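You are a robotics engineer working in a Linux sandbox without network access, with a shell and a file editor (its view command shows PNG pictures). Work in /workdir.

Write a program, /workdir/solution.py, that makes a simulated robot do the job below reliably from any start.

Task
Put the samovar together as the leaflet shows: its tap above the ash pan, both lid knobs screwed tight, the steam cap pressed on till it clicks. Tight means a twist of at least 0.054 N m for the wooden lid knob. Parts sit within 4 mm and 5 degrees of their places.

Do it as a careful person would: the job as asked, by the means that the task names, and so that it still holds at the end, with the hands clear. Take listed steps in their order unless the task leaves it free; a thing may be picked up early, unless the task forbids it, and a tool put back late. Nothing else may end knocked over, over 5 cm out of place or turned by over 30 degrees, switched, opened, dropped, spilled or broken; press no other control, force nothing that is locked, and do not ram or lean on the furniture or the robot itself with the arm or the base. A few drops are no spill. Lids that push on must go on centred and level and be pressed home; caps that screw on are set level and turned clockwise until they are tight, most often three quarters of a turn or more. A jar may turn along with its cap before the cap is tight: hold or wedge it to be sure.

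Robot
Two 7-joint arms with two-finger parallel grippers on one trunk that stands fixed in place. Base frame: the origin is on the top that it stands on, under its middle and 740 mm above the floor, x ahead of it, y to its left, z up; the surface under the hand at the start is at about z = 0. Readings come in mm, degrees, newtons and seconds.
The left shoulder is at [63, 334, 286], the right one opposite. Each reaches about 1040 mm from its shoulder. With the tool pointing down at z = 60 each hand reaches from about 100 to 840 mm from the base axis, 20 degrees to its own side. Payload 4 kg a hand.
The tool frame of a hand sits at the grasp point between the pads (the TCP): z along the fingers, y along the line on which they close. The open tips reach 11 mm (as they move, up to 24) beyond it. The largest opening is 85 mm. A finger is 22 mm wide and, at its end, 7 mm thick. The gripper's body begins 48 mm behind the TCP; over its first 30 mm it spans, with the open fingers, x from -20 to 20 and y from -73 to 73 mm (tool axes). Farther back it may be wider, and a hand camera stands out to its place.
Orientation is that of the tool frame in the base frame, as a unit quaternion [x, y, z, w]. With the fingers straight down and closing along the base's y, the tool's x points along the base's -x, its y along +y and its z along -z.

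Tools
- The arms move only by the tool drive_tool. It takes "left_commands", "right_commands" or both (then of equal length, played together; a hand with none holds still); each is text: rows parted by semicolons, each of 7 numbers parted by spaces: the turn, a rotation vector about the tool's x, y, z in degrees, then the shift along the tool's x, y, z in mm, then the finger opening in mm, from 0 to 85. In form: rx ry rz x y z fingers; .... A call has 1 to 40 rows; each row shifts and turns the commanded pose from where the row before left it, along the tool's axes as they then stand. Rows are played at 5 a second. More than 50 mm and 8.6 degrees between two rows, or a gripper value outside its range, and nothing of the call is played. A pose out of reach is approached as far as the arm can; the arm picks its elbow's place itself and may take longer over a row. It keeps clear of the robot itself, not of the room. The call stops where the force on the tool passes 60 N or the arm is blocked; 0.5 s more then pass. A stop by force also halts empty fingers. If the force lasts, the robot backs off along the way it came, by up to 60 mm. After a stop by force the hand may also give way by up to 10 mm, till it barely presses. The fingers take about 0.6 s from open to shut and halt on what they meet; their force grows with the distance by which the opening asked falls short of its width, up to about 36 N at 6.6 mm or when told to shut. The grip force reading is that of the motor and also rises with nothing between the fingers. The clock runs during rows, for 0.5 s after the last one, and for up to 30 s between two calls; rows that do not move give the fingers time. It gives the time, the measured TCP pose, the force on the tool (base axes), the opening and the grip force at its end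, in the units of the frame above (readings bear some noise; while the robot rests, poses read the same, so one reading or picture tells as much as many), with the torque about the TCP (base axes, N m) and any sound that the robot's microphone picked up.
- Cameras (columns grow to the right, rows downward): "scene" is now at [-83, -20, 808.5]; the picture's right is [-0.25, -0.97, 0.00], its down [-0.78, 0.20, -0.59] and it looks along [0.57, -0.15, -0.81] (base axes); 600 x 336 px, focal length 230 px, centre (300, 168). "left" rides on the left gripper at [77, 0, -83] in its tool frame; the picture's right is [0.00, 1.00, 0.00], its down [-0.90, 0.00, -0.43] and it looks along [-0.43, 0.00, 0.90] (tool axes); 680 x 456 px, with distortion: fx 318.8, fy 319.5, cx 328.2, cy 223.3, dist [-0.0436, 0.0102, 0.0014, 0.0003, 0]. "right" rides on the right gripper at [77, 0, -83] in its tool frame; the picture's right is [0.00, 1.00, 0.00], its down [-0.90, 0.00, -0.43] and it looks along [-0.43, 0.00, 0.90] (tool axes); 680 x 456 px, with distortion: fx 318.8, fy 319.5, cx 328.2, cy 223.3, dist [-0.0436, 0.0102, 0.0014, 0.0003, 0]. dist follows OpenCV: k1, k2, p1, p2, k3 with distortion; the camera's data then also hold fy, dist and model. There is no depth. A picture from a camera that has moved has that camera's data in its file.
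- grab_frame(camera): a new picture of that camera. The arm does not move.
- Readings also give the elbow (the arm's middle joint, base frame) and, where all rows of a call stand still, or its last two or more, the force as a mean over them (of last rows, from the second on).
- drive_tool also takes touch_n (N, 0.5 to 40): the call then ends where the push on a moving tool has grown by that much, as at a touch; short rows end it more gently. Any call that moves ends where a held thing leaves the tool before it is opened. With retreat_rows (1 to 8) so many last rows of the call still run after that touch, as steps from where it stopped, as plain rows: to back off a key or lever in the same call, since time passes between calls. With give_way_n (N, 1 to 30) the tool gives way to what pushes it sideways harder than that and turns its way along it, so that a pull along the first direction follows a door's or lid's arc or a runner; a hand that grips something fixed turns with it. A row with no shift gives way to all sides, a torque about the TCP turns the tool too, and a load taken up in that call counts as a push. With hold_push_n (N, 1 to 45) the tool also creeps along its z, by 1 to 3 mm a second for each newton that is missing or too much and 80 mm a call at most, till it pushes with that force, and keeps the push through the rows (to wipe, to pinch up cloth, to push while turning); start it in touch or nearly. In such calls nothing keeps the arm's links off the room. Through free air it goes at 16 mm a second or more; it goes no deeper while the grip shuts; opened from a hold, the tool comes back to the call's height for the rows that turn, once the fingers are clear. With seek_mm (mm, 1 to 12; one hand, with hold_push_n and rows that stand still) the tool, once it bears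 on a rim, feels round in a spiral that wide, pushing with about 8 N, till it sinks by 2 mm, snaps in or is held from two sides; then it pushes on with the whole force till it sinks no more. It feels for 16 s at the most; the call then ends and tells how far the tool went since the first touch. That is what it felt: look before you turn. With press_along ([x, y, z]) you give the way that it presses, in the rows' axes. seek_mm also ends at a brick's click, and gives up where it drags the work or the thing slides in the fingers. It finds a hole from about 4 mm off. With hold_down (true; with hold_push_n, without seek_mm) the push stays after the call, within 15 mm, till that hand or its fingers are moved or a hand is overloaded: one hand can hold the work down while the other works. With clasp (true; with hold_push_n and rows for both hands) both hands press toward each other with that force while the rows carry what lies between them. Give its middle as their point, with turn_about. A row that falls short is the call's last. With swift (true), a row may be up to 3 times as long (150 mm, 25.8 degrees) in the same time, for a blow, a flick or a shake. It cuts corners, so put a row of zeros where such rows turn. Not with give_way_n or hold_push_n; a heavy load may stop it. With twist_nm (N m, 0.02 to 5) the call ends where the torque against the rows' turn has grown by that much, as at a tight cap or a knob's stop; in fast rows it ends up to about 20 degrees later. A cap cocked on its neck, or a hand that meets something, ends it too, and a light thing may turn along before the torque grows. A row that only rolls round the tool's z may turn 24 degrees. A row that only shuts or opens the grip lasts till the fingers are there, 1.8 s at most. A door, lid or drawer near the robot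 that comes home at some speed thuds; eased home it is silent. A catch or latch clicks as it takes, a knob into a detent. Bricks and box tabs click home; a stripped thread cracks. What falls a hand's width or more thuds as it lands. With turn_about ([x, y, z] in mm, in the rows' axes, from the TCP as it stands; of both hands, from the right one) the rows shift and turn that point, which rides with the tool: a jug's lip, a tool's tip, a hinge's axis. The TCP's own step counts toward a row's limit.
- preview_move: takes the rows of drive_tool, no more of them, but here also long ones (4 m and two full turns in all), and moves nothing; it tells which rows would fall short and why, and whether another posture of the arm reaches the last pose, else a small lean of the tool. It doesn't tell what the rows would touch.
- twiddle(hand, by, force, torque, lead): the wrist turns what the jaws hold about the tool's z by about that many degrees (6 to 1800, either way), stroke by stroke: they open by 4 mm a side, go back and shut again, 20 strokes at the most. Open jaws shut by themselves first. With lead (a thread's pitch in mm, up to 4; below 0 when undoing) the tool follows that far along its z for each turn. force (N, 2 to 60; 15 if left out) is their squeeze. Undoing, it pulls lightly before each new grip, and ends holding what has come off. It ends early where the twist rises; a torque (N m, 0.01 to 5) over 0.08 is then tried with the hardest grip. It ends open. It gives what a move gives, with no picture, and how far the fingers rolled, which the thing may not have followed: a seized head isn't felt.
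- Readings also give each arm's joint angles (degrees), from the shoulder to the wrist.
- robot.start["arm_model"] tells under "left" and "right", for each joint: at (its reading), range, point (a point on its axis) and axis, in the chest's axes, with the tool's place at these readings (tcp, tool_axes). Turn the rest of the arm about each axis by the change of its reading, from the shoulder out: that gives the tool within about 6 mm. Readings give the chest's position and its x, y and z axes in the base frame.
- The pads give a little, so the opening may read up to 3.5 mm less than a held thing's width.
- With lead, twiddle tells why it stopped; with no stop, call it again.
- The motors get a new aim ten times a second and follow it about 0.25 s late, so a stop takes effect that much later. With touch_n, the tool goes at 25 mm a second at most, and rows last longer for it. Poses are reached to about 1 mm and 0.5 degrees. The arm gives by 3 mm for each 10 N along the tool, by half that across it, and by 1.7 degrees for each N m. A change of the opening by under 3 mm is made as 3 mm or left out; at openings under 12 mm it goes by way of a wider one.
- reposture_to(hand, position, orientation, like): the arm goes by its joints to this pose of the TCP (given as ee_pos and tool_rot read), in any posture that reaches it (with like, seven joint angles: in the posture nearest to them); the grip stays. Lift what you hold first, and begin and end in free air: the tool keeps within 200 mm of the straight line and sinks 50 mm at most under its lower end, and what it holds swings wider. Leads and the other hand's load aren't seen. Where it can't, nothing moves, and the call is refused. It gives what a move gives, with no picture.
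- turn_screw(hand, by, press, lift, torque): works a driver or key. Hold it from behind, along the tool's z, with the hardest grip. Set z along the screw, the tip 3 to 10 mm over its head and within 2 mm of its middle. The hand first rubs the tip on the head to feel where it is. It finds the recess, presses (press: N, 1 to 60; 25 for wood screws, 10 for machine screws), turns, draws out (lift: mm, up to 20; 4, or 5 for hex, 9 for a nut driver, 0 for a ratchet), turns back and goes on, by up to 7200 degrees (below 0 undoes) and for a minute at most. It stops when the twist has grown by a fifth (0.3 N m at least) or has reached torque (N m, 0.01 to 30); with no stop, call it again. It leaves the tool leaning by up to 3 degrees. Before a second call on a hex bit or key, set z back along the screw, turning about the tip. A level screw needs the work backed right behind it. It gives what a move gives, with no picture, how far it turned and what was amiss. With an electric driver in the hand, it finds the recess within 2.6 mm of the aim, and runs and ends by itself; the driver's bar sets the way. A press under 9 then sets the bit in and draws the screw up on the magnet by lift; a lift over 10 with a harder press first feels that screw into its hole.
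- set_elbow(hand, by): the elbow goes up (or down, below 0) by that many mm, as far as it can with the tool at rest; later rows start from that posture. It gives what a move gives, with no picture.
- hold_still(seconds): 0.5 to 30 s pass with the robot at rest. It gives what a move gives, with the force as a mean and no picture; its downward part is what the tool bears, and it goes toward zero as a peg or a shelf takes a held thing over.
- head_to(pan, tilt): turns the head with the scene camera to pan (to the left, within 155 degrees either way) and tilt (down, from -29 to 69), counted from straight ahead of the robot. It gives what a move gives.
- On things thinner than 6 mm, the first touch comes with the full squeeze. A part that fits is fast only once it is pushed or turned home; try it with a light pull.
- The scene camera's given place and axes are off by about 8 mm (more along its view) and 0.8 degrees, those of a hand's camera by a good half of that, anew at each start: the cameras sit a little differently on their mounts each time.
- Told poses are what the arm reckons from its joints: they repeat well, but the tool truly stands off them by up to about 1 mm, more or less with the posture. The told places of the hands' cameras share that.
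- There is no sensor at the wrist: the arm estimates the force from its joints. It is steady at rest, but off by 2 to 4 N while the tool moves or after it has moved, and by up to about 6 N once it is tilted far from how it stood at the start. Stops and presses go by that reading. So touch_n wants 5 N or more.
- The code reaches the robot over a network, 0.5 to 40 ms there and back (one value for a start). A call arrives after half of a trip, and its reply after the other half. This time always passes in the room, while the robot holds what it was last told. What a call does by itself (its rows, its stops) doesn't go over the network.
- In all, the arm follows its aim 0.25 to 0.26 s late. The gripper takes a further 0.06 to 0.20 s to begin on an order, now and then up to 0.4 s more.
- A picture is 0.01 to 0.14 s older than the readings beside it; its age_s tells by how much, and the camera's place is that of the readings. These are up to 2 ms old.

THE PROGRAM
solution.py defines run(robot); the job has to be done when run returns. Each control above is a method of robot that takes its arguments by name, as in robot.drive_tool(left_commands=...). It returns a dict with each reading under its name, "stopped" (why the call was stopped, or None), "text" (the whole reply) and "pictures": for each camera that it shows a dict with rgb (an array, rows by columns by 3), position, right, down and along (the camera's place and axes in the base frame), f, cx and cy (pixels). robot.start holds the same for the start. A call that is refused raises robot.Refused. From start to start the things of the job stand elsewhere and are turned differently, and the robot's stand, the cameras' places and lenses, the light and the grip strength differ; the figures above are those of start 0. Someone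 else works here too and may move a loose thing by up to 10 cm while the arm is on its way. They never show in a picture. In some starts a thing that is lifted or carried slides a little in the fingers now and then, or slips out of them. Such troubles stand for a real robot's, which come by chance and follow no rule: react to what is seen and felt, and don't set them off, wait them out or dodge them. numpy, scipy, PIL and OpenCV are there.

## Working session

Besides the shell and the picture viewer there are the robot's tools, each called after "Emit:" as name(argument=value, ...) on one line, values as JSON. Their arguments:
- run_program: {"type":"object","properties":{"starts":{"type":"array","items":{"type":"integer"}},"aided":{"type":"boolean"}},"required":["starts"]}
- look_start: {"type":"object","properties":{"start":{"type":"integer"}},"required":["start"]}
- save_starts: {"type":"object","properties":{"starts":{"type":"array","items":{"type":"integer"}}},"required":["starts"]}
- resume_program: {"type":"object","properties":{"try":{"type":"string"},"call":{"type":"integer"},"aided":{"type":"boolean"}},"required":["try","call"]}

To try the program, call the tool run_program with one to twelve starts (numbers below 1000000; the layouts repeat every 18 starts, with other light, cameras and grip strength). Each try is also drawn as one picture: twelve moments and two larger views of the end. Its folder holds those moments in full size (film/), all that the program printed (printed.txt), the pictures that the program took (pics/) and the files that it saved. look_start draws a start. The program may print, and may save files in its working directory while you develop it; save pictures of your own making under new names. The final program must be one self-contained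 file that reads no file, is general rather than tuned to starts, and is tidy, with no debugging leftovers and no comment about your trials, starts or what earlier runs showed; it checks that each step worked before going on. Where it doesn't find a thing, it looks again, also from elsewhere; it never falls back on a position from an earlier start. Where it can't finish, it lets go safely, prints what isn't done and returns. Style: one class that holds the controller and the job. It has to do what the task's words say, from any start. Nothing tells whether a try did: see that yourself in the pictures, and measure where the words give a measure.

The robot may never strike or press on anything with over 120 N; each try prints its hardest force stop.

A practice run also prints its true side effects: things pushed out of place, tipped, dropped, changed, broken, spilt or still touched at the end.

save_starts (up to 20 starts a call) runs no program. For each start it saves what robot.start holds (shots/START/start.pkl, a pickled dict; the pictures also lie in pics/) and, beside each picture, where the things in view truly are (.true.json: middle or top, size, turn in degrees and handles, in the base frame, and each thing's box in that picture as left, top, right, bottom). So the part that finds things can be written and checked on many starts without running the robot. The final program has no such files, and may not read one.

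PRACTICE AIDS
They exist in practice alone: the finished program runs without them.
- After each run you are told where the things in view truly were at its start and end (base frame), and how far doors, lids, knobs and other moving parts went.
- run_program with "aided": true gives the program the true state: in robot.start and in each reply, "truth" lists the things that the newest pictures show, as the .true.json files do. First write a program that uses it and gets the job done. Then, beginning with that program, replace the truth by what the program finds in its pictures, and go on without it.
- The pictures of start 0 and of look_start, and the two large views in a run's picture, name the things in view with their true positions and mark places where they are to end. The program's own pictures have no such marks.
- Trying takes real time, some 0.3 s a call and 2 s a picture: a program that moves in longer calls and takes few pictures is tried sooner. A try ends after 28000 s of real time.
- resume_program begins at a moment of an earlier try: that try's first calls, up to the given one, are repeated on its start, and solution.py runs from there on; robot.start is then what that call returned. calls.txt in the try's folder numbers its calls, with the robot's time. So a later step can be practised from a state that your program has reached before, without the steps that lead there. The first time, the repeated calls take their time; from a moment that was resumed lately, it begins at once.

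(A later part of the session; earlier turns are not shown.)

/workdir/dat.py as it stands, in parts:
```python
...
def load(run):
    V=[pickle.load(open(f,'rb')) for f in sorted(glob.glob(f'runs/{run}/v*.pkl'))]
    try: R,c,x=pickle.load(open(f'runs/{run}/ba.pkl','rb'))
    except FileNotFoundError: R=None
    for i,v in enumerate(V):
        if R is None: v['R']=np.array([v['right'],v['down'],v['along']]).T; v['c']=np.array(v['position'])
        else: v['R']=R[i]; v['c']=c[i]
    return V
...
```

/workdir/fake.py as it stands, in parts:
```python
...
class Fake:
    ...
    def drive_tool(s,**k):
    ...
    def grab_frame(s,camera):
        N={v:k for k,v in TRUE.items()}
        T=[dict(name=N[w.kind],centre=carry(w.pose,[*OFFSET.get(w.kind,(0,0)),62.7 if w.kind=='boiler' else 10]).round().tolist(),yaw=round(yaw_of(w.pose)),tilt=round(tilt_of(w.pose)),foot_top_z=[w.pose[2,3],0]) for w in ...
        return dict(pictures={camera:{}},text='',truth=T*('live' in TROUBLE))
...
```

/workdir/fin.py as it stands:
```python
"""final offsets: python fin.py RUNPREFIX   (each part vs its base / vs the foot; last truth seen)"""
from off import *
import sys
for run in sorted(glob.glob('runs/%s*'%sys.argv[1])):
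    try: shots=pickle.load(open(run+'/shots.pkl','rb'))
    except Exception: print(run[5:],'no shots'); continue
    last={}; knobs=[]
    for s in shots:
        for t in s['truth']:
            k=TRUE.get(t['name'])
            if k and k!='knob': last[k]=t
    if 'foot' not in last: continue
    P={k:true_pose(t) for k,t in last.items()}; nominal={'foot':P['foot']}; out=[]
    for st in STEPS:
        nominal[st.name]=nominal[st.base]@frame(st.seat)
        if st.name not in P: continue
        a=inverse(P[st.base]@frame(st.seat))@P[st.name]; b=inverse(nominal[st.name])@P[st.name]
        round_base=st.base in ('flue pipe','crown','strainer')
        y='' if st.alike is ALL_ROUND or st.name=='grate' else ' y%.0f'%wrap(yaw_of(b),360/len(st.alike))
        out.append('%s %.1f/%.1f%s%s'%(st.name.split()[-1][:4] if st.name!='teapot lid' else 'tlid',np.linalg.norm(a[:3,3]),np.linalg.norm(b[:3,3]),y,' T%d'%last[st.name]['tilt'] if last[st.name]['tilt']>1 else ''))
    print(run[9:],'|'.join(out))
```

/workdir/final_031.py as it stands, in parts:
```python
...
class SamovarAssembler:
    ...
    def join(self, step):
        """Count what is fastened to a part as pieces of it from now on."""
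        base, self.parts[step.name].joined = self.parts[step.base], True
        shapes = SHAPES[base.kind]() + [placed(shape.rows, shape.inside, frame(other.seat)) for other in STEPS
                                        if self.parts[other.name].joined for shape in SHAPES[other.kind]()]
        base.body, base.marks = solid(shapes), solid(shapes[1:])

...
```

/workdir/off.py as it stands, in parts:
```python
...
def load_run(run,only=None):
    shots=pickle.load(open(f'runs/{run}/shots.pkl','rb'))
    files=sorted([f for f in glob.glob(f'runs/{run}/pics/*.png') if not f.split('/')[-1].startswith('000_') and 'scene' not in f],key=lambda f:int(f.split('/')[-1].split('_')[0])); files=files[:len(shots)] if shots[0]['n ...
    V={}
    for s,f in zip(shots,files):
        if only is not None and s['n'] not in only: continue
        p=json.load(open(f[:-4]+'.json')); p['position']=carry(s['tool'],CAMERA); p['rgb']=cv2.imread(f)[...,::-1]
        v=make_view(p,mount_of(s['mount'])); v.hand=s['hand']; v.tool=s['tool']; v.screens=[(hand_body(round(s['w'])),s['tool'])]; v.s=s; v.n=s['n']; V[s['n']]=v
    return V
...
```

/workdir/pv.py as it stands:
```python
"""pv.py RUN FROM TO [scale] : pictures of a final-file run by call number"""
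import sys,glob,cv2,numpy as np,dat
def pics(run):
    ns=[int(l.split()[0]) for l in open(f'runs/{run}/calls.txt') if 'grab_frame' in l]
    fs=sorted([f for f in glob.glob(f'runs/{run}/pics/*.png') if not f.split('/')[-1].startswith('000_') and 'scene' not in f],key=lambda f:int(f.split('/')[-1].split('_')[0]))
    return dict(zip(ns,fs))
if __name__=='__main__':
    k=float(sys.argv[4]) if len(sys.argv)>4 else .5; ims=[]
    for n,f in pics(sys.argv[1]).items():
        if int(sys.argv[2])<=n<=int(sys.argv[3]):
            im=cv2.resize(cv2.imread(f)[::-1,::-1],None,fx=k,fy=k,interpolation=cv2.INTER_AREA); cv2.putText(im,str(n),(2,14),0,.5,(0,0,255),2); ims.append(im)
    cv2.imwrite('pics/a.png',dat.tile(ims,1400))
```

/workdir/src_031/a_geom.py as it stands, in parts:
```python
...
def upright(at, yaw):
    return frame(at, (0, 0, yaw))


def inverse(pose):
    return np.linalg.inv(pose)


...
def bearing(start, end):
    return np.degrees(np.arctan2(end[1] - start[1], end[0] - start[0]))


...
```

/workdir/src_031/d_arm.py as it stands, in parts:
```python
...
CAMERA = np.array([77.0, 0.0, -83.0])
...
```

View /workdir/pics/a.png

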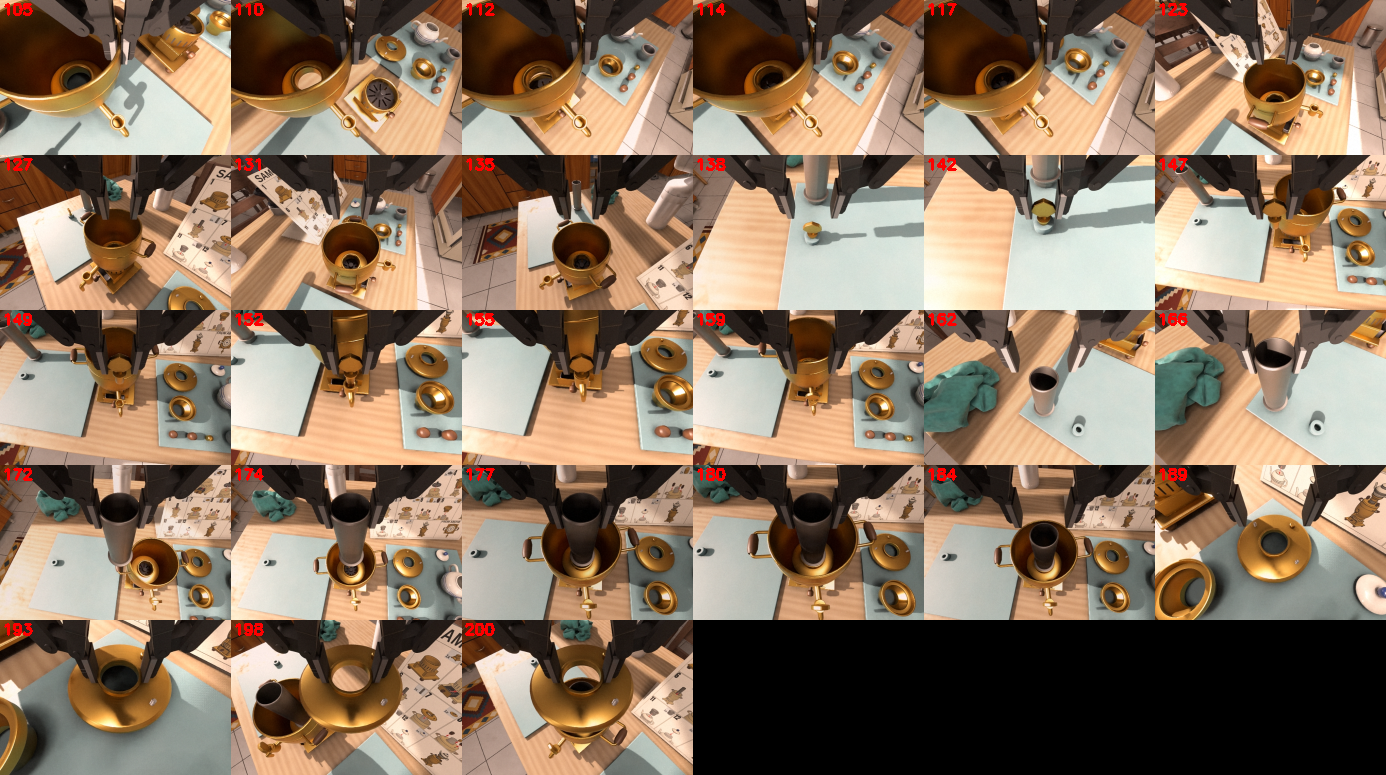

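```bash
cd /workdir; for p in 027 028 029 030; do python fin.py $p | cut -c1-62; done | paste - - 
```

```text
start109 pan 0.6/0.6 y0|grat 1.1/1.1|boil 256.6/256.6 y18|plug	start124 pan 0.8/0.8 y0|grat 1.1/1.1|boil 285.5/285.5 y-17|plu
start128 pan 1.1/1.1 y0|grat 1.1/1.1|boil 1.1/1.1 y1|plug 0.3/	start130 pan 1.9/1.9 y0|grat 168.4/168.4 T180|boil 1.7/1.7 y-1
start131 pan 0.8/0.8 y0|grat 0.5/0.5|boil 1.8/1.8 y0|plug 0.5/	start133 pan 0.7/0.7 y0|grat 0.5/0.5|boil 229.0/229.0 y0|plug 
start141 pan 0.8/0.8 y0|grat 1.1/1.1|boil 1.3/1.3 y-1|plug 0.8	start149 pan 0.2/0.2 y0|grat 1.1/1.1|boil 1.4/1.4 y1|plug 0.6/
start154 pan 0.7/0.7 y0|grat 0.5/0.5|boil 1.8/1.8 y1|plug 0.5/	start155 pan 4.8/4.8 y0|grat 0.5/0.5|boil 265.0/265.0 y5|plug 
start157 pan 1.2/1.2 y0|grat 0.5/0.5|boil 1.1/1.1 y0|plug 399.	start159 pan 0.4/0.4 y0|grat 1.5/1.5|boil 2.3/2.3 y0|plug 0.5/
start200 pan 0.4/0.4 y0|grat 1.5/1.5|boil 2.4/2.4 y0|plug 0.8/	start201 pan 1.8/1.8 y0|grat 1.1/1.1|boil 1.4/1.4 y0|plug 1.1/
start202 pan 1.3/1.3 y0|grat 0.5/0.5|boil 1.2/1.2 y-2|plug 1.1	start203 pan 1.3/1.3 y0|grat 1.1/1.1|boil 0.8/0.8 y1|plug 0.6/
start204 pan 0.8/0.8 y0|grat 0.5/0.5|boil 1.8/1.8 y0|plug 0.3/	start205 pan 1.0/1.0 y0|grat 1.1/1.1|boil 2.0/2.0 y-1|plug 0.4
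start206 pan 0.1/0.1 y0|grat 1.1/1.1|boil 1.6/1.6 y-2|plug 1.3	start207 pan 0.3/0.3 y0|grat 1.1/1.1|boil 1.0/1.0 y-1|plug 0.4
start208 pan 0.7/0.7 y0|grat 1.1/1.1|boil 0.7/0.7 y-3|plug 1.0	start209 pan 174.3/174.3 y60|grat 282.3/282.3|boil 320.7/320.7
start210 pan 1.4/1.4 y0|grat 1.1/1.1|boil 1.2/1.2 y-2|plug 1.1	start211 pan 33.6/33.6 y2 T3|grat 194.7/194.7|boil 215.1/215.1
start205 pan 0.4/0.4 y0|grat 0.5/0.5|boil 1.7/1.7 y0|plug 0.5/	start209 pan 1.3/1.3 y0|grat 0.5/0.5|boil 2.5/2.5 y-1|plug 0.4
start211 pan 0.7/0.7 y0|grat 1.1/1.1|boil 1.3/1.3 y-1|plug 1.0	start212 pan 0.7/0.7 y1|grat 1.1/1.1|boil 240.7/240.7 y-135 T6
start213 pan 0.4/0.4 y0|grat 1.1/1.1|boil 2.0/2.0 y-1|plug 0.8	start214 pan 0.4/0.4 y0|grat 0.5/0.5|boil 1.5/1.5 y-1|plug 0.4
start215 pan 0.5/0.5 y0|grat 0.5/0.5|boil 1.5/1.5 y-1|plug 0.7	start216 pan 0.4/0.4 y0|grat 1.1/1.1|boil 1.2/1.2 y-1|plug 0.7
start217 pan 0.6/0.6 y0|grat 1.1/1.1|boil 1.5/1.5 y0|plug 0.6/	start218 pan 1.1/1.1 y0|grat 0.5/0.5|boil 1.9/1.9 y-1|plug 0.8
start219 pan 0.4/0.4 y0|grat 0.5/0.5|boil 1.7/1.7 y-1|plug 1.0	start221 pan 1.0/1.0 y0|grat 0.5/0.5|boil 1.8/1.8 y0|plug 0.5/
start230 pan 0.4/0.4 y0|grat 0.5/0.5|boil 1.9/1.9 y-1|plug 0.8	start231 pan 0.4/0.4 y0|grat 0.5/0.5|boil 1.8/1.8 y2|plug 0.6/
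start232 pan 1.6/1.6 y0|grat 1.1/1.1|boil 2.1/2.1 y1|plug 1.6/	start233 pan 0.5/0.5 y0|grat 1.1/1.1|boil 0.9/0.9 y1|plug 0.5/
start234 pan 0.9/0.9 y0|grat 1.1/1.1|boil 1.2/1.2 y-1|plug 0.6	start235 pan 0.6/0.6 y0|grat 0.5/0.5|boil 1.5/1.5 y0|plug 0.6/
start236 pan 0.4/0.4 y0|grat 0.5/0.5|boil 1.1/1.1 y3|plug 0.5/	start237 pan 0.4/0.4 y0|grat 0.5/0.5|boil 2.8/2.8 y0|plug 1.0/
start238 pan 0.4/0.4 y0|grat 1.1/1.1|boil 233.5/233.5 y-50 T66	start239 pan 1.3/1.3 y0|grat 0.5/0.5|boil 1.7/1.7 y1|plug 0.7/
start240 pan 0.4/0.4 y0|grat 0.5/0.5|boil 1.3/1.3 y1|plug 0.6/	start241 pan 0.7/0.7 y0|grat 1.1/1.1|boil 0.6/0.6 y1|plug 1.1/
```

```bash
cd /workdir; diff src_029/e_steps.py src/e_steps.py | head -60; diff src_029/f_job.py src/f_job.py | grep -c '^[<>]'; sed -n 112,124p runs/031_start302/calls.txt | tr '\n' ';'; python pv.py 031_start302 114 127 0.68
```

```text
15c15
<     another way left at which it may be let go, and a place where one finger nudges it round once it sits.
---
>     another way left at which it may be let go, play on its seat, and a place where one finger nudges it round.
17c17,18
<     usual = dict(kind=name, way=-UP, proud=0.0, spins=alike, push=5, beyond=4.5, slack=16, short=depth / 2, nudges=[])
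---
>     usual = dict(kind=name, way=-UP, proud=0.0, spins=alike, push=5, beyond=4.5, slack=16, short=depth / 2, play=0,
>                  nudges=[])
33c34
<                    bias=frame((0 if any(at[:2]) else 0.7, 0, 0)),
---
>                    bias=frame((0 if any(at[:2]) else 0.7, 0, 0)), lengthwise=False,
56c57
<     step('teapot', 'crown', (0, 0, 33.7), 7,
---
>     step('teapot', 'crown', (0, 0, 33.7), 7, play=0.8,
58,59c59,60
<     step('strainer', 'teapot', (0, 0, 34.3), 31.7, pinches((0, 0, 37), 53.8, 4), ALL_ROUND),
<     step('teapot lid', 'strainer', (0, 0, 34.3), 6.3, pinches((0, 0, 24), 13.4, 5.5), ALL_ROUND, slack=8),
---
>     step('strainer', 'teapot', (0, 0, 34.3), 31.7, pinches((0, 0, 37), 53.8, 4), ALL_ROUND, play=0.6),
>     step('teapot lid', 'strainer', (0, 0, 34.3), 6.3, pinches((0, 0, 24), 13.4, 5.5), ALL_ROUND, slack=8, play=0.8),
76c77
<              'lid': [(16, 49.6)], 'steam cap': [(9.5, 15.8)], 'knob': [(16, 20.8)], 'crown': [(36, 76.6), (7, 49.2)],
---
>              'lid': [(19.5, 49.6)], 'steam cap': [(9.5, 15.8)], 'knob': [(16, 20.8)], 'crown': [(36, 76.6), (7, 49.2)],
77a79,80
> SITES['steam cap'].append(((0, 0, 8.7), 17.3, (0,), 90, (0,)))
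> SITES['knob'].append(((0, 0, 12.8), 25.6, (0,), 90, (0,)))
102,103c105,109
<             if rise < 7 and leaves_room(carry(inverse(held), body_of(step.kind).skin), grip):
<                 grips.append(varied(grip, pose=held, cost=grip.cost + rise / 2 + slant / 20 + 20 * slope))
---
>             points, up = carry(inverse(held), body_of(step.kind).skin), unit(tool[2, :3] * [1, 0, 1])
>             if rise < 7 and leaves_room(points, grip):
>                 lengthwise = not all(leaves_room(points - up * far, grip) for far in (8, 16, 26, 38))
>                 grips.append(varied(grip, pose=held, lengthwise=lengthwise,
>                                     cost=grip.cost + rise / 2 + slant / 20 + 20 * slope))
109c115
<     """From the grip on a part to where the hand is well clear of it: upward, as far as the closing line allows."""
---
>     """From the grip on a part to where the hand is well clear of it: upward, or along the fingers if need be."""
112c118,119
<     return unit(UP - tool[:3, 1] * tool[2, 1]) * max(height, 12 - step.depth * step.way[2])
---
>     way = -tool[:3, 2] if grip.lengthwise else unit(UP - tool[:3, 1] * tool[2, 1])
>     return way * max(height, 12 - step.depth * step.way[2])
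91
112 189.2 s grab_frame;113 191.3 s drive_tool;114 191.3 s grab_frame;115 192.3 s drive_tool;116 194.4 s drive_tool;117 194.5 s grab_frame;118 195.6 s drive_tool;119 197.1 s drive_tool;120 198.5 s drive_tool;121 200.4 s reposture_to;122 201.2 s drive_tool;123 201.2 s grab_frame;124 203.4 s drive_tool;
```

View /workdir/pics/a.png

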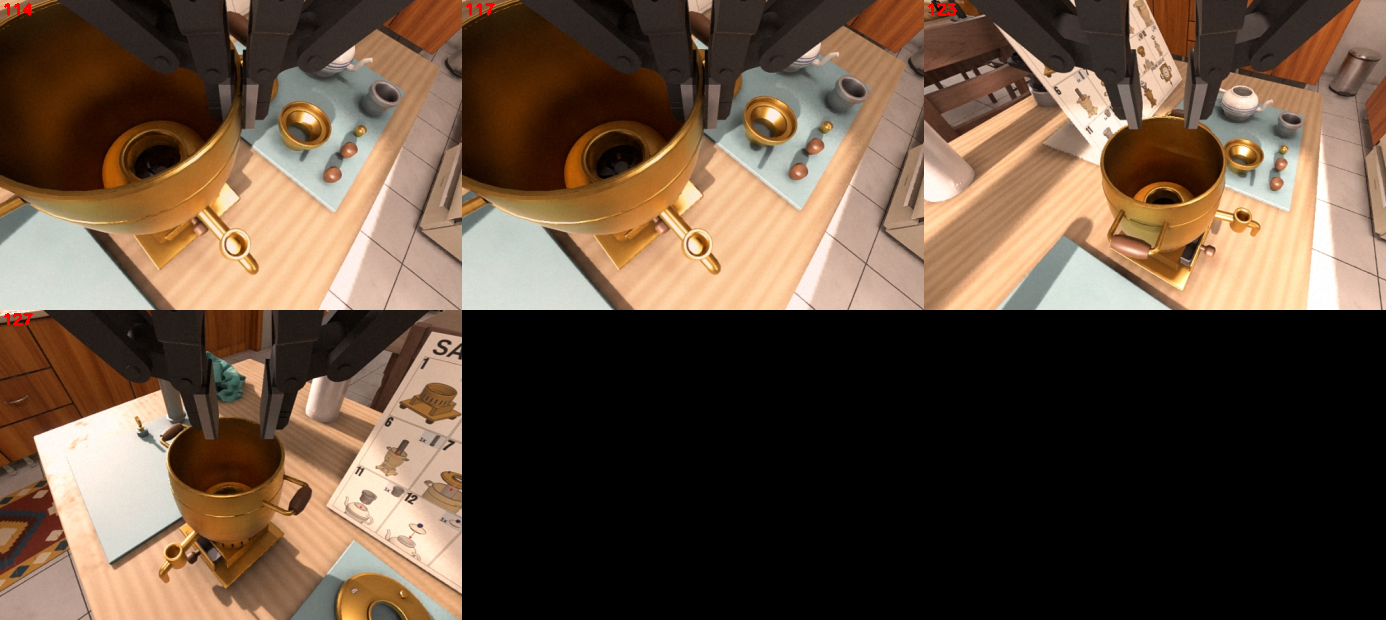

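```bash
cd /workdir; cat > tmp1.py <<'E'
from off import *
from pv import pics
import re
FOOT={300:(493,-167,80),301:(474,-192,101),302:(496,-201,83),303:(505,-216,91),304:(514,-176,109),305:(598,-177,59),306:(506,-165,58),307:(503,-195,73),308:(474,-212,100),309:(453,-167,95),310:(502,-197,104),311:(378,84,56)}
Rc=np.array([[0,1,0],[-.9026,0,-.4305],[-.4305,0,.9026]]).T
def tool_of(f):
    p=json.load(open(f[:-4]+'.json')); R=np.array([p['right'],p['down'],p['along']]).T; u,_,v=np.linalg.svd(R@Rc.T); T=np.eye(4); T[:3,:3]=u@v; T[:3,3]=p['position']-T[:3,:3]@CAMERA; return T
def rep(run,F,P):
    last=None
    for n,f in P.items():
        T=inverse(F)@tool_of(f)
        if 55<np.hypot(*T[:2,3])<68 and 185<T[2,3]<203 and (last is None or n-last[0]<8): last=(n,T,f)
    if last:
        n,T,f=last; print(run[4:],n,f[-9:-4],'at %4.0f r %.1f z %.1f'%(bearing((0,0),T[:2,3]),np.hypot(*T[:2,3]),T[2,3]),'lean %5.1f'%np.degrees(np.arcsin(T[2,0])),'roll %5.1f'%np.degrees(np.arcsin(T[2,1])))
for s,(x,y,a) in FOOT.items(): rep('031_%d'%s,upright((x,y,0),a),pics('031_start%d'%s))
for run in sorted(glob.glob('runs/02[89]*')+glob.glob('runs/030*')):
    run=run[5:]; S=pickle.load(open(f'runs/{run}/shots.pkl','rb')); F=[s['poses']['foot'] for s in S if s['held']=='boiler']
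    if F: rep(run[:4]+run[:3]+run[9:],F[-1],pics(run))
E
python tmp1.py | paste - -
```

```text
300 116 right at  -45 r 58.4 z 197.8 lean  -0.3 roll  -8.3	301 117 right at  -46 r 59.7 z 197.3 lean  -0.2 roll  -8.4
302 117 right at  -41 r 57.7 z 197.6 lean  -0.1 roll  -7.9	303 172 right at   92 r 60.9 z 197.8 lean  -0.1 roll   7.7
304 125 right at  -43 r 60.3 z 197.5 lean  -0.1 roll  -8.1	305 155 right at  136 r 60.8 z 198.6 lean   0.1 roll   7.7
306 117 right at  135 r 60.1 z 197.2 lean  -0.0 roll   7.9	307 116 right at  -44 r 59.1 z 197.8 lean  -0.0 roll  -8.0
308 118 right at  -43 r 60.1 z 198.7 lean  -0.1 roll  -8.2	309 154 right at  -44 r 58.0 z 197.1 lean  -0.4 roll  -8.4
310 116 right at  -45 r 57.3 z 201.4 lean  -0.0 roll  -8.1	311 127 _left at  -43 r 59.5 z 196.4 lean  -0.4 roll  -8.3
028200 115 right at  -43 r 58.3 z 198.3 lean  -0.0 roll  -8.5	028201 115 right at  -43 r 58.2 z 202.1 lean   1.1 roll  -8.1
028202 114 right at  -45 r 59.7 z 197.2 lean  -0.3 roll  -8.2	028203 124 _left at  -42 r 59.2 z 195.8 lean  -0.0 roll  -8.4
028204 115 right at  -44 r 59.9 z 197.2 lean  -0.0 roll  -8.1	028205 135 right at  -43 r 58.6 z 197.3 lean   0.0 roll  -8.6
028206 114 right at  -42 r 60.6 z 197.9 lean   0.1 roll  -7.8	028207 113 right at  136 r 60.0 z 197.7 lean   0.0 roll   7.6
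028208 139 right at -134 r 59.0 z 196.3 lean  -0.1 roll   8.0	028210 113 right at  -43 r 60.1 z 197.2 lean  -0.2 roll  -8.0
029205 117 right at  -43 r 60.3 z 197.8 lean   0.2 roll  -7.9	029209 115 right at  -44 r 57.9 z 200.1 lean   0.0 roll  -8.2
029211 117 right at  -45 r 60.2 z 198.3 lean  -0.5 roll  -8.2	029212 117 right at  -43 r 59.2 z 197.4 lean   0.2 roll  -8.2
029213 194 right at   87 r 59.5 z 197.1 lean   1.7 roll   7.7	029214 116 right at  -43 r 59.2 z 196.9 lean  -0.0 roll  -8.4
029215 139 right at  135 r 58.3 z 198.0 lean  -0.4 roll   8.2	029216 150 right at   90 r 58.8 z 201.1 lean   0.0 roll   8.0
029217 114 right at  -44 r 59.3 z 198.0 lean  -0.2 roll  -8.0	029218 118 right at  -44 r 59.4 z 198.5 lean  -0.1 roll  -8.4
029219 116 right at  -44 r 59.9 z 197.5 lean  -0.5 roll  -8.3	029221 163 _left at  136 r 60.2 z 197.2 lean  -0.1 roll   7.7
030230 147 right at   91 r 59.7 z 197.3 lean  -0.1 roll   8.0	030231 161 right at   91 r 59.3 z 197.8 lean  -0.5 roll  -8.2
030232 150 right at  -44 r 59.2 z 197.2 lean  -0.2 roll  -8.2	030233 152 right at   46 r 60.5 z 197.5 lean  -0.1 roll  -7.9
030234 174 right at  136 r 58.9 z 197.5 lean  -0.3 roll   8.1	030235 168 right at   89 r 58.3 z 202.1 lean  -0.1 roll   8.1
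030236 117 right at  -44 r 59.1 z 197.9 lean  -0.4 roll  -8.2	030237 181 right at   90 r 58.7 z 196.8 lean   0.1 roll   8.3
030239 172 _left at  137 r 59.7 z 196.4 lean   0.0 roll   8.1	030240 148 right at  -43 r 57.8 z 196.5 lean  -0.0 roll  -8.5
030241 150 right at  -43 r 59.0 z 197.8 lean  -0.4 roll  -7.8	
```

```bash
cd /workdir
cat > solution.py <<'E'
import re
def run(robot):
    def show(tag, r):
        heard = re.findall(r'heard:.*', r['text']); t = robot.grab_frame(camera='right')['truth']
        print(tag, r['right_ft_force'], r['right_width'], heard, r['stopped'], [(x['name'][-6:], x['centre'], x['yaw'], x['tilt']) for x in t if x['name'] in ('samovar foot', 'samovar boiler', 'ash pan', 'fire grate')])
    show('start', robot.start)
    show('open', robot.drive_tool(right_commands='0 0 0 0 0 0 25'))
    show('back', robot.drive_tool(right_commands=';'.join(['0 0 0 0 0 -7.5 25'] * 4 + ['0 0 0 0 0 0 25'])))
    print([k for k in robot.start['truth'][0]])
E
```

```text
(no output)
```

Emit:
resume_program(try="031_start302", call=116, aided=true)

```text
start 302: the program ran to its end; ended at 197 s after 5 calls; force stops 0; side effects: none; picture: runs/032_start302/film.png
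truly, at the start (base frame, mm): samovar foot middle [496.0, -201.0, 42.0], turned 83.0 degrees; fire grate middle [619.0, -459.0, 22.0], turned 89.0 degrees; samovar boiler middle [459.0, -430.0, 71.0], turned 89.0 degrees; flue pipe middle [397.0, -566.0, 83.0], turned 89.0 degrees; boiler lid middle [435.0, 15.0, 19.0], turned 90.0 degrees; teapot crown middle [565.0, -10.0, 29.0], turned 90.0 degrees; porcelain teapot middle [510.0, 170.0, 41.0], turned 180.0 degrees; tea strainer middle [635.0, 150.0, 29.0], turned 90.0 degrees; teapot lid middle [389.0, 170.0, 23.0], turned 90.0 degrees; ash pan middle [621.0, -354.0, 21.0], turned 89.0 degrees; tap plug middle [494.0, -571.0, 35.0], turned 89.0 degrees; wooden lid knob middle [640.0, -35.0, 21.0], turned 90.0 degrees; wooden lid knob middle [640.0, 20.0, 21.0], turned 90.0 degrees; steam cap middle [640.0, 75.0, 17.0], turned 90.0 degrees; teapot board middle [515.0, 90.0, 4.0], turned 90.0 degrees; boiler board middle [511.0, -457.0, 11.0], turned 89.0 degrees
truly, at the end (base frame, mm): samovar foot middle [495.0, -201.0, 42.0], turned 83.0 degrees; fire grate middle [495.0, -200.0, 76.0], turned 119.0 degrees; samovar boiler middle [522.0, -203.0, 135.0], turned 84.0 degrees; flue pipe middle [397.0, -566.0, 83.0], turned 89.0 degrees; boiler lid middle [435.0, 15.0, 19.0], turned 90.0 degrees; teapot crown middle [565.0, -10.0, 29.0], turned 90.0 degrees; porcelain teapot middle [510.0, 170.0, 41.0], turned 180.0 degrees; tea strainer middle [635.0, 150.0, 29.0], turned 90.0 degrees; teapot lid middle [389.0, 170.0, 23.0], turned 90.0 degrees; ash pan middle [514.0, -203.0, 33.0], turned 83.0 degrees; tap plug middle [494.0, -571.0, 35.0], turned 89.0 degrees; wooden lid knob middle [640.0, -35.0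, 21.0], turned 90.0 degrees; wooden lid knob middle [640.0, 20.0, 21.0], turned 90.0 degrees; steam cap middle [640.0, 75.0, 17.0], turned 90.0 degrees; teapot board middle [515.0, 90.0, 4.0], turned 90.0 degrees; boiler board middle [511.0, -457.0, 11.0], turned 89.0 degrees
start [-0.8, 0.6, -5.6] 3.8 [] None [('r foot', [495.0, -201.0, 42.0], 83.0, 0), (' grate', [495.0, -200.0, 76.0], 119.0, 0), ('boiler', [522.0, -202.0, 140.0], 84.0, 0), ('sh pan', [514.0, -203.0, 33.0], 83.0, 0)]
open [-1.0, 0.7, -1.2] 24.8 [] None [('r foot', [495.0, -201.0, 42.0], 83.0, 0), (' grate', [495.0, -200.0, 76.0], 119.0, 0), ('boiler', [522.0, -203.0, 135.0], 84.0, 0), ('sh pan', [514.0, -203.0, 33.0], 83.0, 0)]
back [0.8, 1.0, -1.5] 24.8 [] None [('r foot', [495.0, -201.0, 42.0], 83.0, 0), (' grate', [495.0, -200.0, 76.0], 119.0, 0), ('boiler', [522.0, -203.0, 135.0], 84.0, 0), ('sh pan', [514.0, -203.0, 33.0], 83.0, 0)]
['name', 'centre', 'size', 'yaw', 'tilt', 'foot_top_z']
```

```bash
cd /workdir; python pv.py 031_start306 200 275 0.34; sed -n 215,262p runs/031_start306/calls.txt | sed 's/_tool//; s/_frame//; s/osture_to//' | tr '\n' ';'
```

```text
215 325.1 s rep;216 325.9 s drive;217 325.9 s grab;218 328.1 s drive;219 328.1 s grab;220 330.3 s drive;221 330.3 s grab;222 331.4 s drive;223 338.6 s drive;224 338.6 s grab;225 339.6 s drive;226 341.1 s drive;227 342.5 s drive;228 342.5 s grab;229 347.3 s rep;230 348.0 s drive;231 351.6 s rep;232 352.7 s drive;233 352.7 s grab;234 354.0 s drive;235 355.6 s drive;236 356.7 s drive;237 356.7 s grab;238 358.4 s drive;239 361.1 s rep;240 363.9 s rep;241 365.3 s rep;242 366.0 s drive;243 366.0 s grab;244 367.4 s drive;245 367.4 s grab;246 368.9 s drive;247 370.4 s drive;248 370.4 s grab;249 371.4 s drive;250 374.1 s drive;251 374.1 s grab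;252 375.4 s drive;253 376.9 s drive;254 378.1 s drive;255 379.0 s drive;256 380.1 s drive;257 383.4 s drive;258 384.3 s drive;259 389.2 s drive;260 390.7 s drive;261 392.2 s drive;262 392.2 s grab;
```

View /workdir/pics/a.png

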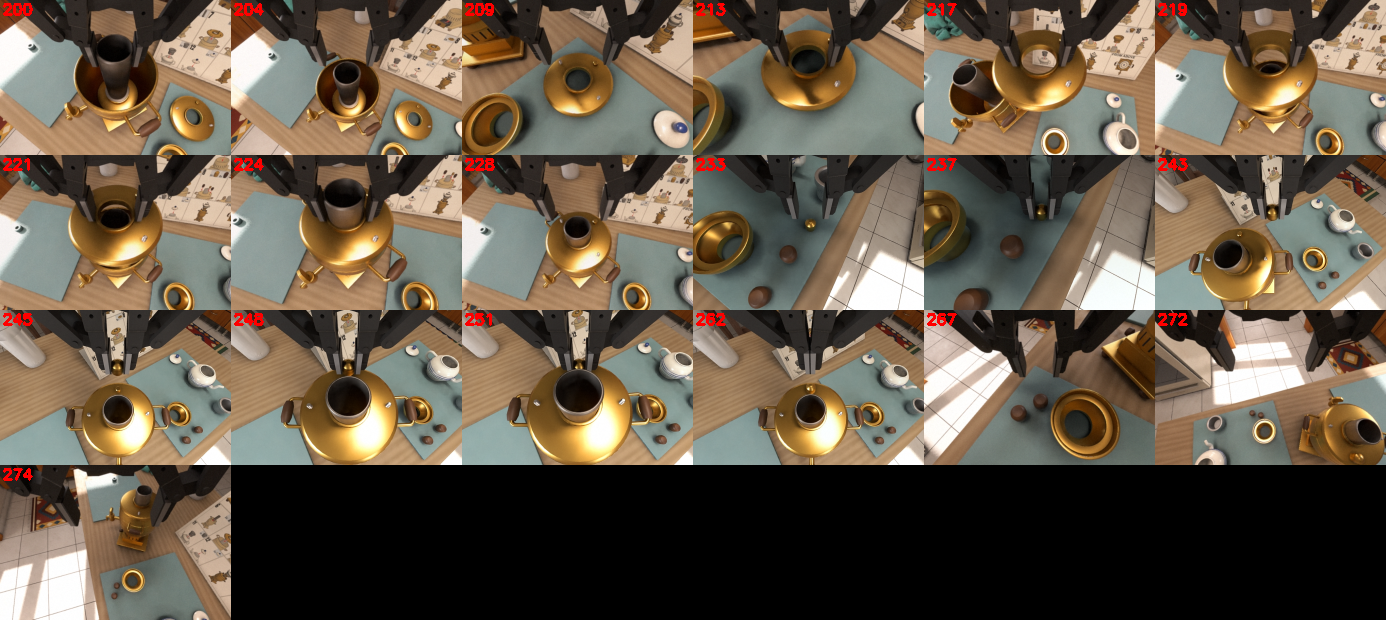

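```bash
cd /workdir; cat > solution.py <<'E'
def run(robot):
    print(robot.start['text'][-200:])
E
python pv.py 031_start306 275 345 0.34; sed -n 275,345p runs/031_start306/calls.txt | sed 's/_tool//; s/_frame//; s/osture_to//; s/ [0-9.]* s//' | tr '\n' ';'
```

```text
275 drive;276 grab;277 drive;278 grab;279 drive;280 rep;281 drive;282 drive;283 rep;284 drive;285 grab;286 drive;287 rep;288 drive;289 grab;290 rep;291 drive;292 rep;293 drive;294 grab;295 drive;296 drive;297 rep;298 drive;299 rep;300 drive;301 grab;302 drive;303 grab;304 drive;305 grab;306 drive;307 grab;308 rep;309 drive;310 grab;311 drive;312 rep;313 drive;314 grab;315 drive;316 rep;317 drive;318 grab;319 drive;320 rep;321 drive;322 grab;323 rep;324 drive;325 rep;326 drive;327 grab;328 drive;329 drive;330 rep;331 drive;332 rep;333 drive;334 grab;335 drive;336 grab;337 drive;338 grab;339 drive;340 grab;341 rep;342 drive;343 grab;344 drive;345 rep;
```

View /workdir/pics/a.png

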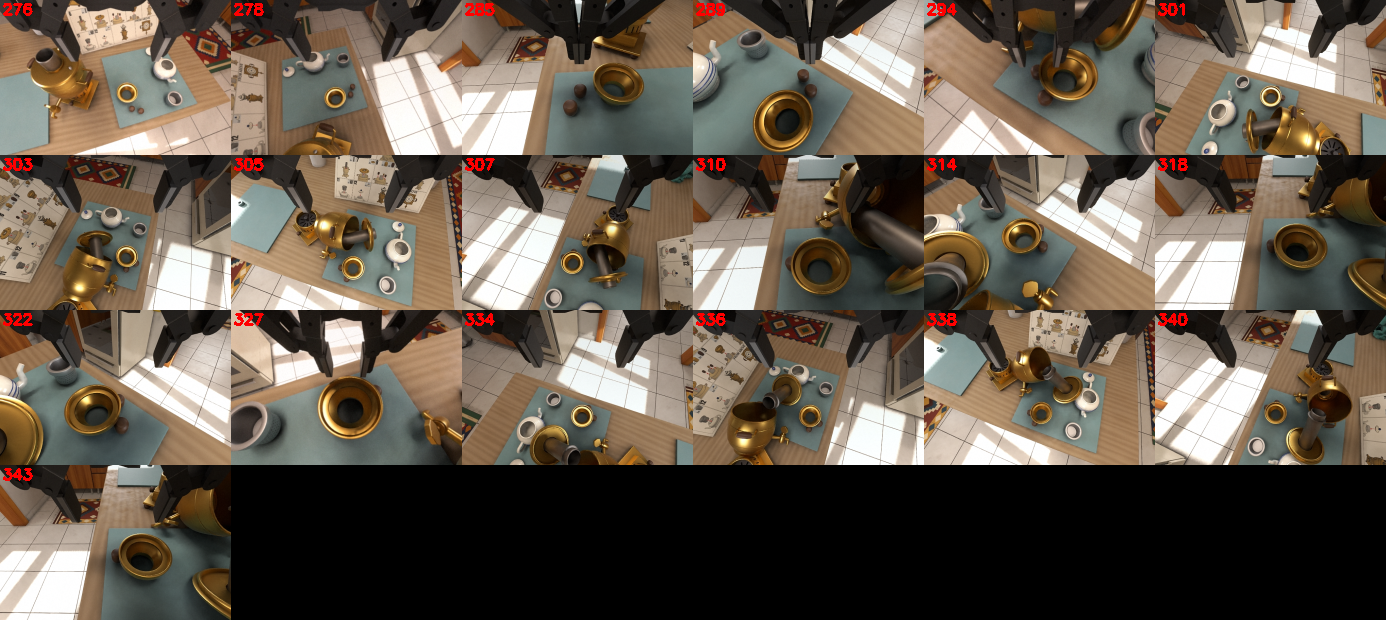

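Emit:
resume_program(try="031_start302", call=120, aided=true)

```text
start 302: the program ran to its end; ended at 198 s after 0 calls; force stops 0; side effects: none; picture: runs/033_start302/film.png
truly, at the start (base frame, mm): samovar foot middle [496.0, -201.0, 42.0], turned 83.0 degrees; fire grate middle [619.0, -459.0, 22.0], turned 89.0 degrees; samovar boiler middle [459.0, -430.0, 71.0], turned 89.0 degrees; flue pipe middle [397.0, -566.0, 83.0], turned 89.0 degrees; boiler lid middle [435.0, 15.0, 19.0], turned 90.0 degrees; teapot crown middle [565.0, -10.0, 29.0], turned 90.0 degrees; porcelain teapot middle [510.0, 170.0, 41.0], turned 180.0 degrees; tea strainer middle [635.0, 150.0, 29.0], turned 90.0 degrees; teapot lid middle [389.0, 170.0, 23.0], turned 90.0 degrees; ash pan middle [621.0, -354.0, 21.0], turned 89.0 degrees; tap plug middle [494.0, -571.0, 35.0], turned 89.0 degrees; wooden lid knob middle [640.0, -35.0, 21.0], turned 90.0 degrees; wooden lid knob middle [640.0, 20.0, 21.0], turned 90.0 degrees; steam cap middle [640.0, 75.0, 17.0], turned 90.0 degrees; teapot board middle [515.0, 90.0, 4.0], turned 90.0 degrees; boiler board middle [511.0, -457.0, 11.0], turned 89.0 degrees
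truly, at the end (base frame, mm): samovar foot middle [500.0, -214.0, 42.0], turned 90.0 degrees; fire grate middle [500.0, -214.0, 76.0], turned 140.0 degrees; samovar boiler middle [527.0, -208.0, 135.0], turned 102.0 degrees; flue pipe middle [397.0, -566.0, 83.0], turned 89.0 degrees; boiler lid middle [435.0, 15.0, 19.0], turned 90.0 degrees; teapot crown middle [565.0, -10.0, 29.0], turned 90.0 degrees; porcelain teapot middle [510.0, 170.0, 41.0], turned 180.0 degrees; tea strainer middle [635.0, 150.0, 29.0], turned 90.0 degrees; teapot lid middle [389.0, 170.0, 23.0], turned 90.0 degrees; ash pan middle [534.0, -214.0, 33.0], turned 90.0 degrees; tap plug middle [494.0, -571.0, 35.0], turned 89.0 degrees; wooden lid knob middle [640.0, -35.0, 21.0], turned 90.0 degrees; wooden lid knob middle [640.0, 20.0, 21.0], turned 90.0 degrees; steam cap middle [640.0, 75.0, 17.0], turned 90.0 degrees; teapot board middle [515.0, 90.0, 4.0], turned 90.0 degrees; boiler board middle [511.0, -457.0, 11.0], turned 89.0 degrees
 671.1]
right joints allow a turn about the tool's z of: [160.0, -290.0]
chest position: [0.3, 0.0, 285.8]
chest axes: [[1.0, 0.0, 0.0], [0.0, 1.0, 0.0], [0.0, 0.0, 1.0]]
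head pan, tilt: [-12.3, 49.1]
```

```bash
cd /workdir; cat > solution.py <<'E'
import re
def run(robot):
    r = robot.start
    print({k: r[k] for k in r if k.endswith(('ee_pos', 'angles', 'ft_force', 'width')) or k == 'stopped'}, re.findall(r'heard:.*', r['text']))
E
sed -n 283,296p runs/031_start306/calls.txt | tr '\n' ';'; ls runs/031_start306/film
```

```text
283 435.3 s reposture_to;284 436.0 s drive_tool;285 436.0 s grab_frame;286 441.6 s drive_tool;287 444.5 s reposture_to;288 445.2 s drive_tool;289 445.2 s grab_frame;290 451.0 s reposture_to;291 451.7 s drive_tool;292 456.1 s reposture_to;293 457.2 s drive_tool;294 457.2 s grab_frame;295 458.7 s drive_tool;296 459.7 s drive_tool;00_0s.png
01_24s.png
02_60s.png
03_116s.png
04_148s.png
05_187s.png
06_266s.png
07_330s.png
08_410s.png
09_511s.png
10_704s.png
11_808s.png
```

Emit:
resume_program(try="031_start302", call=118, aided=true)

```text
start 302: the program ran to its end; ended at 196 s after 0 calls; force stops 0; side effects: none; picture: runs/034_start302/film.png
truly, at the start (base frame, mm): samovar foot middle [496.0, -201.0, 42.0], turned 83.0 degrees; fire grate middle [619.0, -459.0, 22.0], turned 89.0 degrees; samovar boiler middle [459.0, -430.0, 71.0], turned 89.0 degrees; flue pipe middle [397.0, -566.0, 83.0], turned 89.0 degrees; boiler lid middle [435.0, 15.0, 19.0], turned 90.0 degrees; teapot crown middle [565.0, -10.0, 29.0], turned 90.0 degrees; porcelain teapot middle [510.0, 170.0, 41.0], turned 180.0 degrees; tea strainer middle [635.0, 150.0, 29.0], turned 90.0 degrees; teapot lid middle [389.0, 170.0, 23.0], turned 90.0 degrees; ash pan middle [621.0, -354.0, 21.0], turned 89.0 degrees; tap plug middle [494.0, -571.0, 35.0], turned 89.0 degrees; wooden lid knob middle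 [640.0, -35.0, 21.0], turned 90.0 degrees; wooden lid knob middle [640.0, 20.0, 21.0], turned 90.0 degrees; steam cap middle [640.0, 75.0, 17.0], turned 90.0 degrees; teapot board middle [515.0, 90.0, 4.0], turned 90.0 degrees; boiler board middle [511.0, -457.0, 11.0], turned 89.0 degrees
truly, at the end (base frame, mm): samovar foot middle [500.0, -214.0, 42.0], turned 90.0 degrees; fire grate middle [500.0, -214.0, 76.0], turned 140.0 degrees; samovar boiler middle [527.0, -208.0, 135.0], turned 102.0 degrees; boiler lid middle [435.0, 15.0, 19.0], turned 90.0 degrees; teapot crown middle [565.0, -10.0, 29.0], turned 90.0 degrees; porcelain teapot middle [510.0, 170.0, 41.0], turned 180.0 degrees; tea strainer middle [635.0, 150.0, 29.0], turned 90.0 degrees; teapot lid middle [389.0, 170.0, 23.0], turned 90.0 degrees; ash pan middle [534.0, -214.0, 33.0], turned 90.0 degrees; wooden lid knob middle [640.0, -35.0, 21.0], turned 90.0 degrees; wooden lid knob middle [640.0, 20.0, 21.0], turned 90.0 degrees; steam cap middle [640.0, 75.0, 17.0], turned 90.0 degrees; teapot board middle [515.0, 90.0, 4.0], turned 90.0 degrees; boiler board middle [511.0, -457.0, 11.0], turned 89.0 degrees; samovar leaflet middle [219.0, 62.0, 133.0], turned 94.0 degrees
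{'stopped': None, 'left_ee_pos': [300.2, 540.0, 379.9], 'left_ft_force': [0.9, 2.7, 1.6], 'left_width': 85.0, 'left_joint angles': [-27.8, 0.4, 13.9, 92.8, -0.2, 86.9, 41.7], 'right_ee_pos': [539.1, -162.5, 197.4], 'right_ft_force': [0.3, 1.2, -1.8], 'right_width': 24.8, 'right_joint angles': [17.2, 27.5, 0.1, 92.1, -4.0, 53.2, -64.8]} []
```

Emit:
resume_program(try="031_start306", call=290, aided=true)

```text
start 306: the program ran to its end; ended at 451 s after 0 calls; force stops 0; side effects: none; picture: runs/035_start306/film.png
truly, at the start (base frame, mm): samovar foot middle [506.0, -165.0, 42.0], turned 58.0 degrees; fire grate middle [609.0, -456.0, 22.0], turned 89.0 degrees; samovar boiler middle [449.0, -428.0, 71.0], turned 89.0 degrees; flue pipe middle [388.0, -564.0, 83.0], turned 89.0 degrees; boiler lid middle [445.0, 39.0, 19.0], turned 90.0 degrees; teapot crown middle [575.0, 13.0, 29.0], turned 90.0 degrees; porcelain teapot middle [521.0, 193.0, 41.0], turned 180.0 degrees; tea strainer middle [646.0, 172.0, 29.0], turned 90.0 degrees; teapot lid middle [400.0, 194.0, 23.0], turned 90.0 degrees; ash pan middle [610.0, -351.0, 21.0], turned 89.0 degrees; tap plug middle [485.0, -569.0, 35.0], turned 89.0 degrees; wooden lid knob middle [650.0, -13.0, 21.0], turned 90.0 degrees; wooden lid knob middle [650.0, 42.0, 21.0], turned 90.0 degrees; steam cap middle [651.0, 97.0, 17.0], turned 90.0 degrees; boiler board middle [501.0, -454.0, 11.0], turned 89.0 degrees; teapot board middle [526.0, 113.0, 4.0], turned 90.0 degrees
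truly, at the end (base frame, mm): samovar foot middle [506.0, -165.0, 42.0], turned 58.0 degrees; fire grate middle [505.0, -164.0, 76.0], turned 130.0 degrees; samovar boiler middle [528.0, -179.0, 135.0], turned 59.0 degrees; flue pipe middle [504.0, -166.0, 167.0], turned 145.0 degrees; boiler lid middle [504.0, -165.0, 201.0], turned 59.0 degrees; teapot crown middle [575.0, 13.0, 29.0], turned 90.0 degrees; porcelain teapot middle [521.0, 193.0, 41.0], turned 180.0 degrees; tea strainer middle [646.0, 172.0, 29.0], turned 90.0 degrees; teapot lid middle [400.0, 194.0, 23.0], turned 90.0 degrees; ash pan middle [522.0, -175.0, 33.0], turned 58.0 degrees; wooden lid knob middle [634.0, 13.0, 21.0], turned 104.0 degrees; wooden lid knob middle [650.0, 42.0, 21.0], turned 90.0 degrees; steam cap middle [467.0, -142.0, 212.0], turned 126.0 degrees; teal t-shirt middle [184.0, -661.0, 31.0], its own corners (two of the hem, then the upper outer ends) [[150.0, -633.0, 2.0], [208.0, -644.0, 1.0], [270.0, -629.0, 1.0], [136.0, -698.0, 1.0]], the middle of its top edge [241.0, -676.0, 22.0], 20% lying open; boiler board middle [501.0, -454.0, 11.0], turned 89.0 degrees
{'stopped': None, 'left_ee_pos': [299.4, 539.9, 380.1], 'left_ft_force': [-0.8, 0.8, 0.9], 'left_width': 0.0, 'left_joint angles': [-36.0, 0.6, 5.5, 92.5, 0.1, 87.1, 41.4], 'right_ee_pos': [300.1, -539.8, 380.0], 'right_ft_force': [0.4, 1.6, -1.0], 'right_width': 85.2, 'right_joint angles': [-35.1, 0.6, 6.4, 92.6, 0.0, 87.0, 41.6]} []
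```

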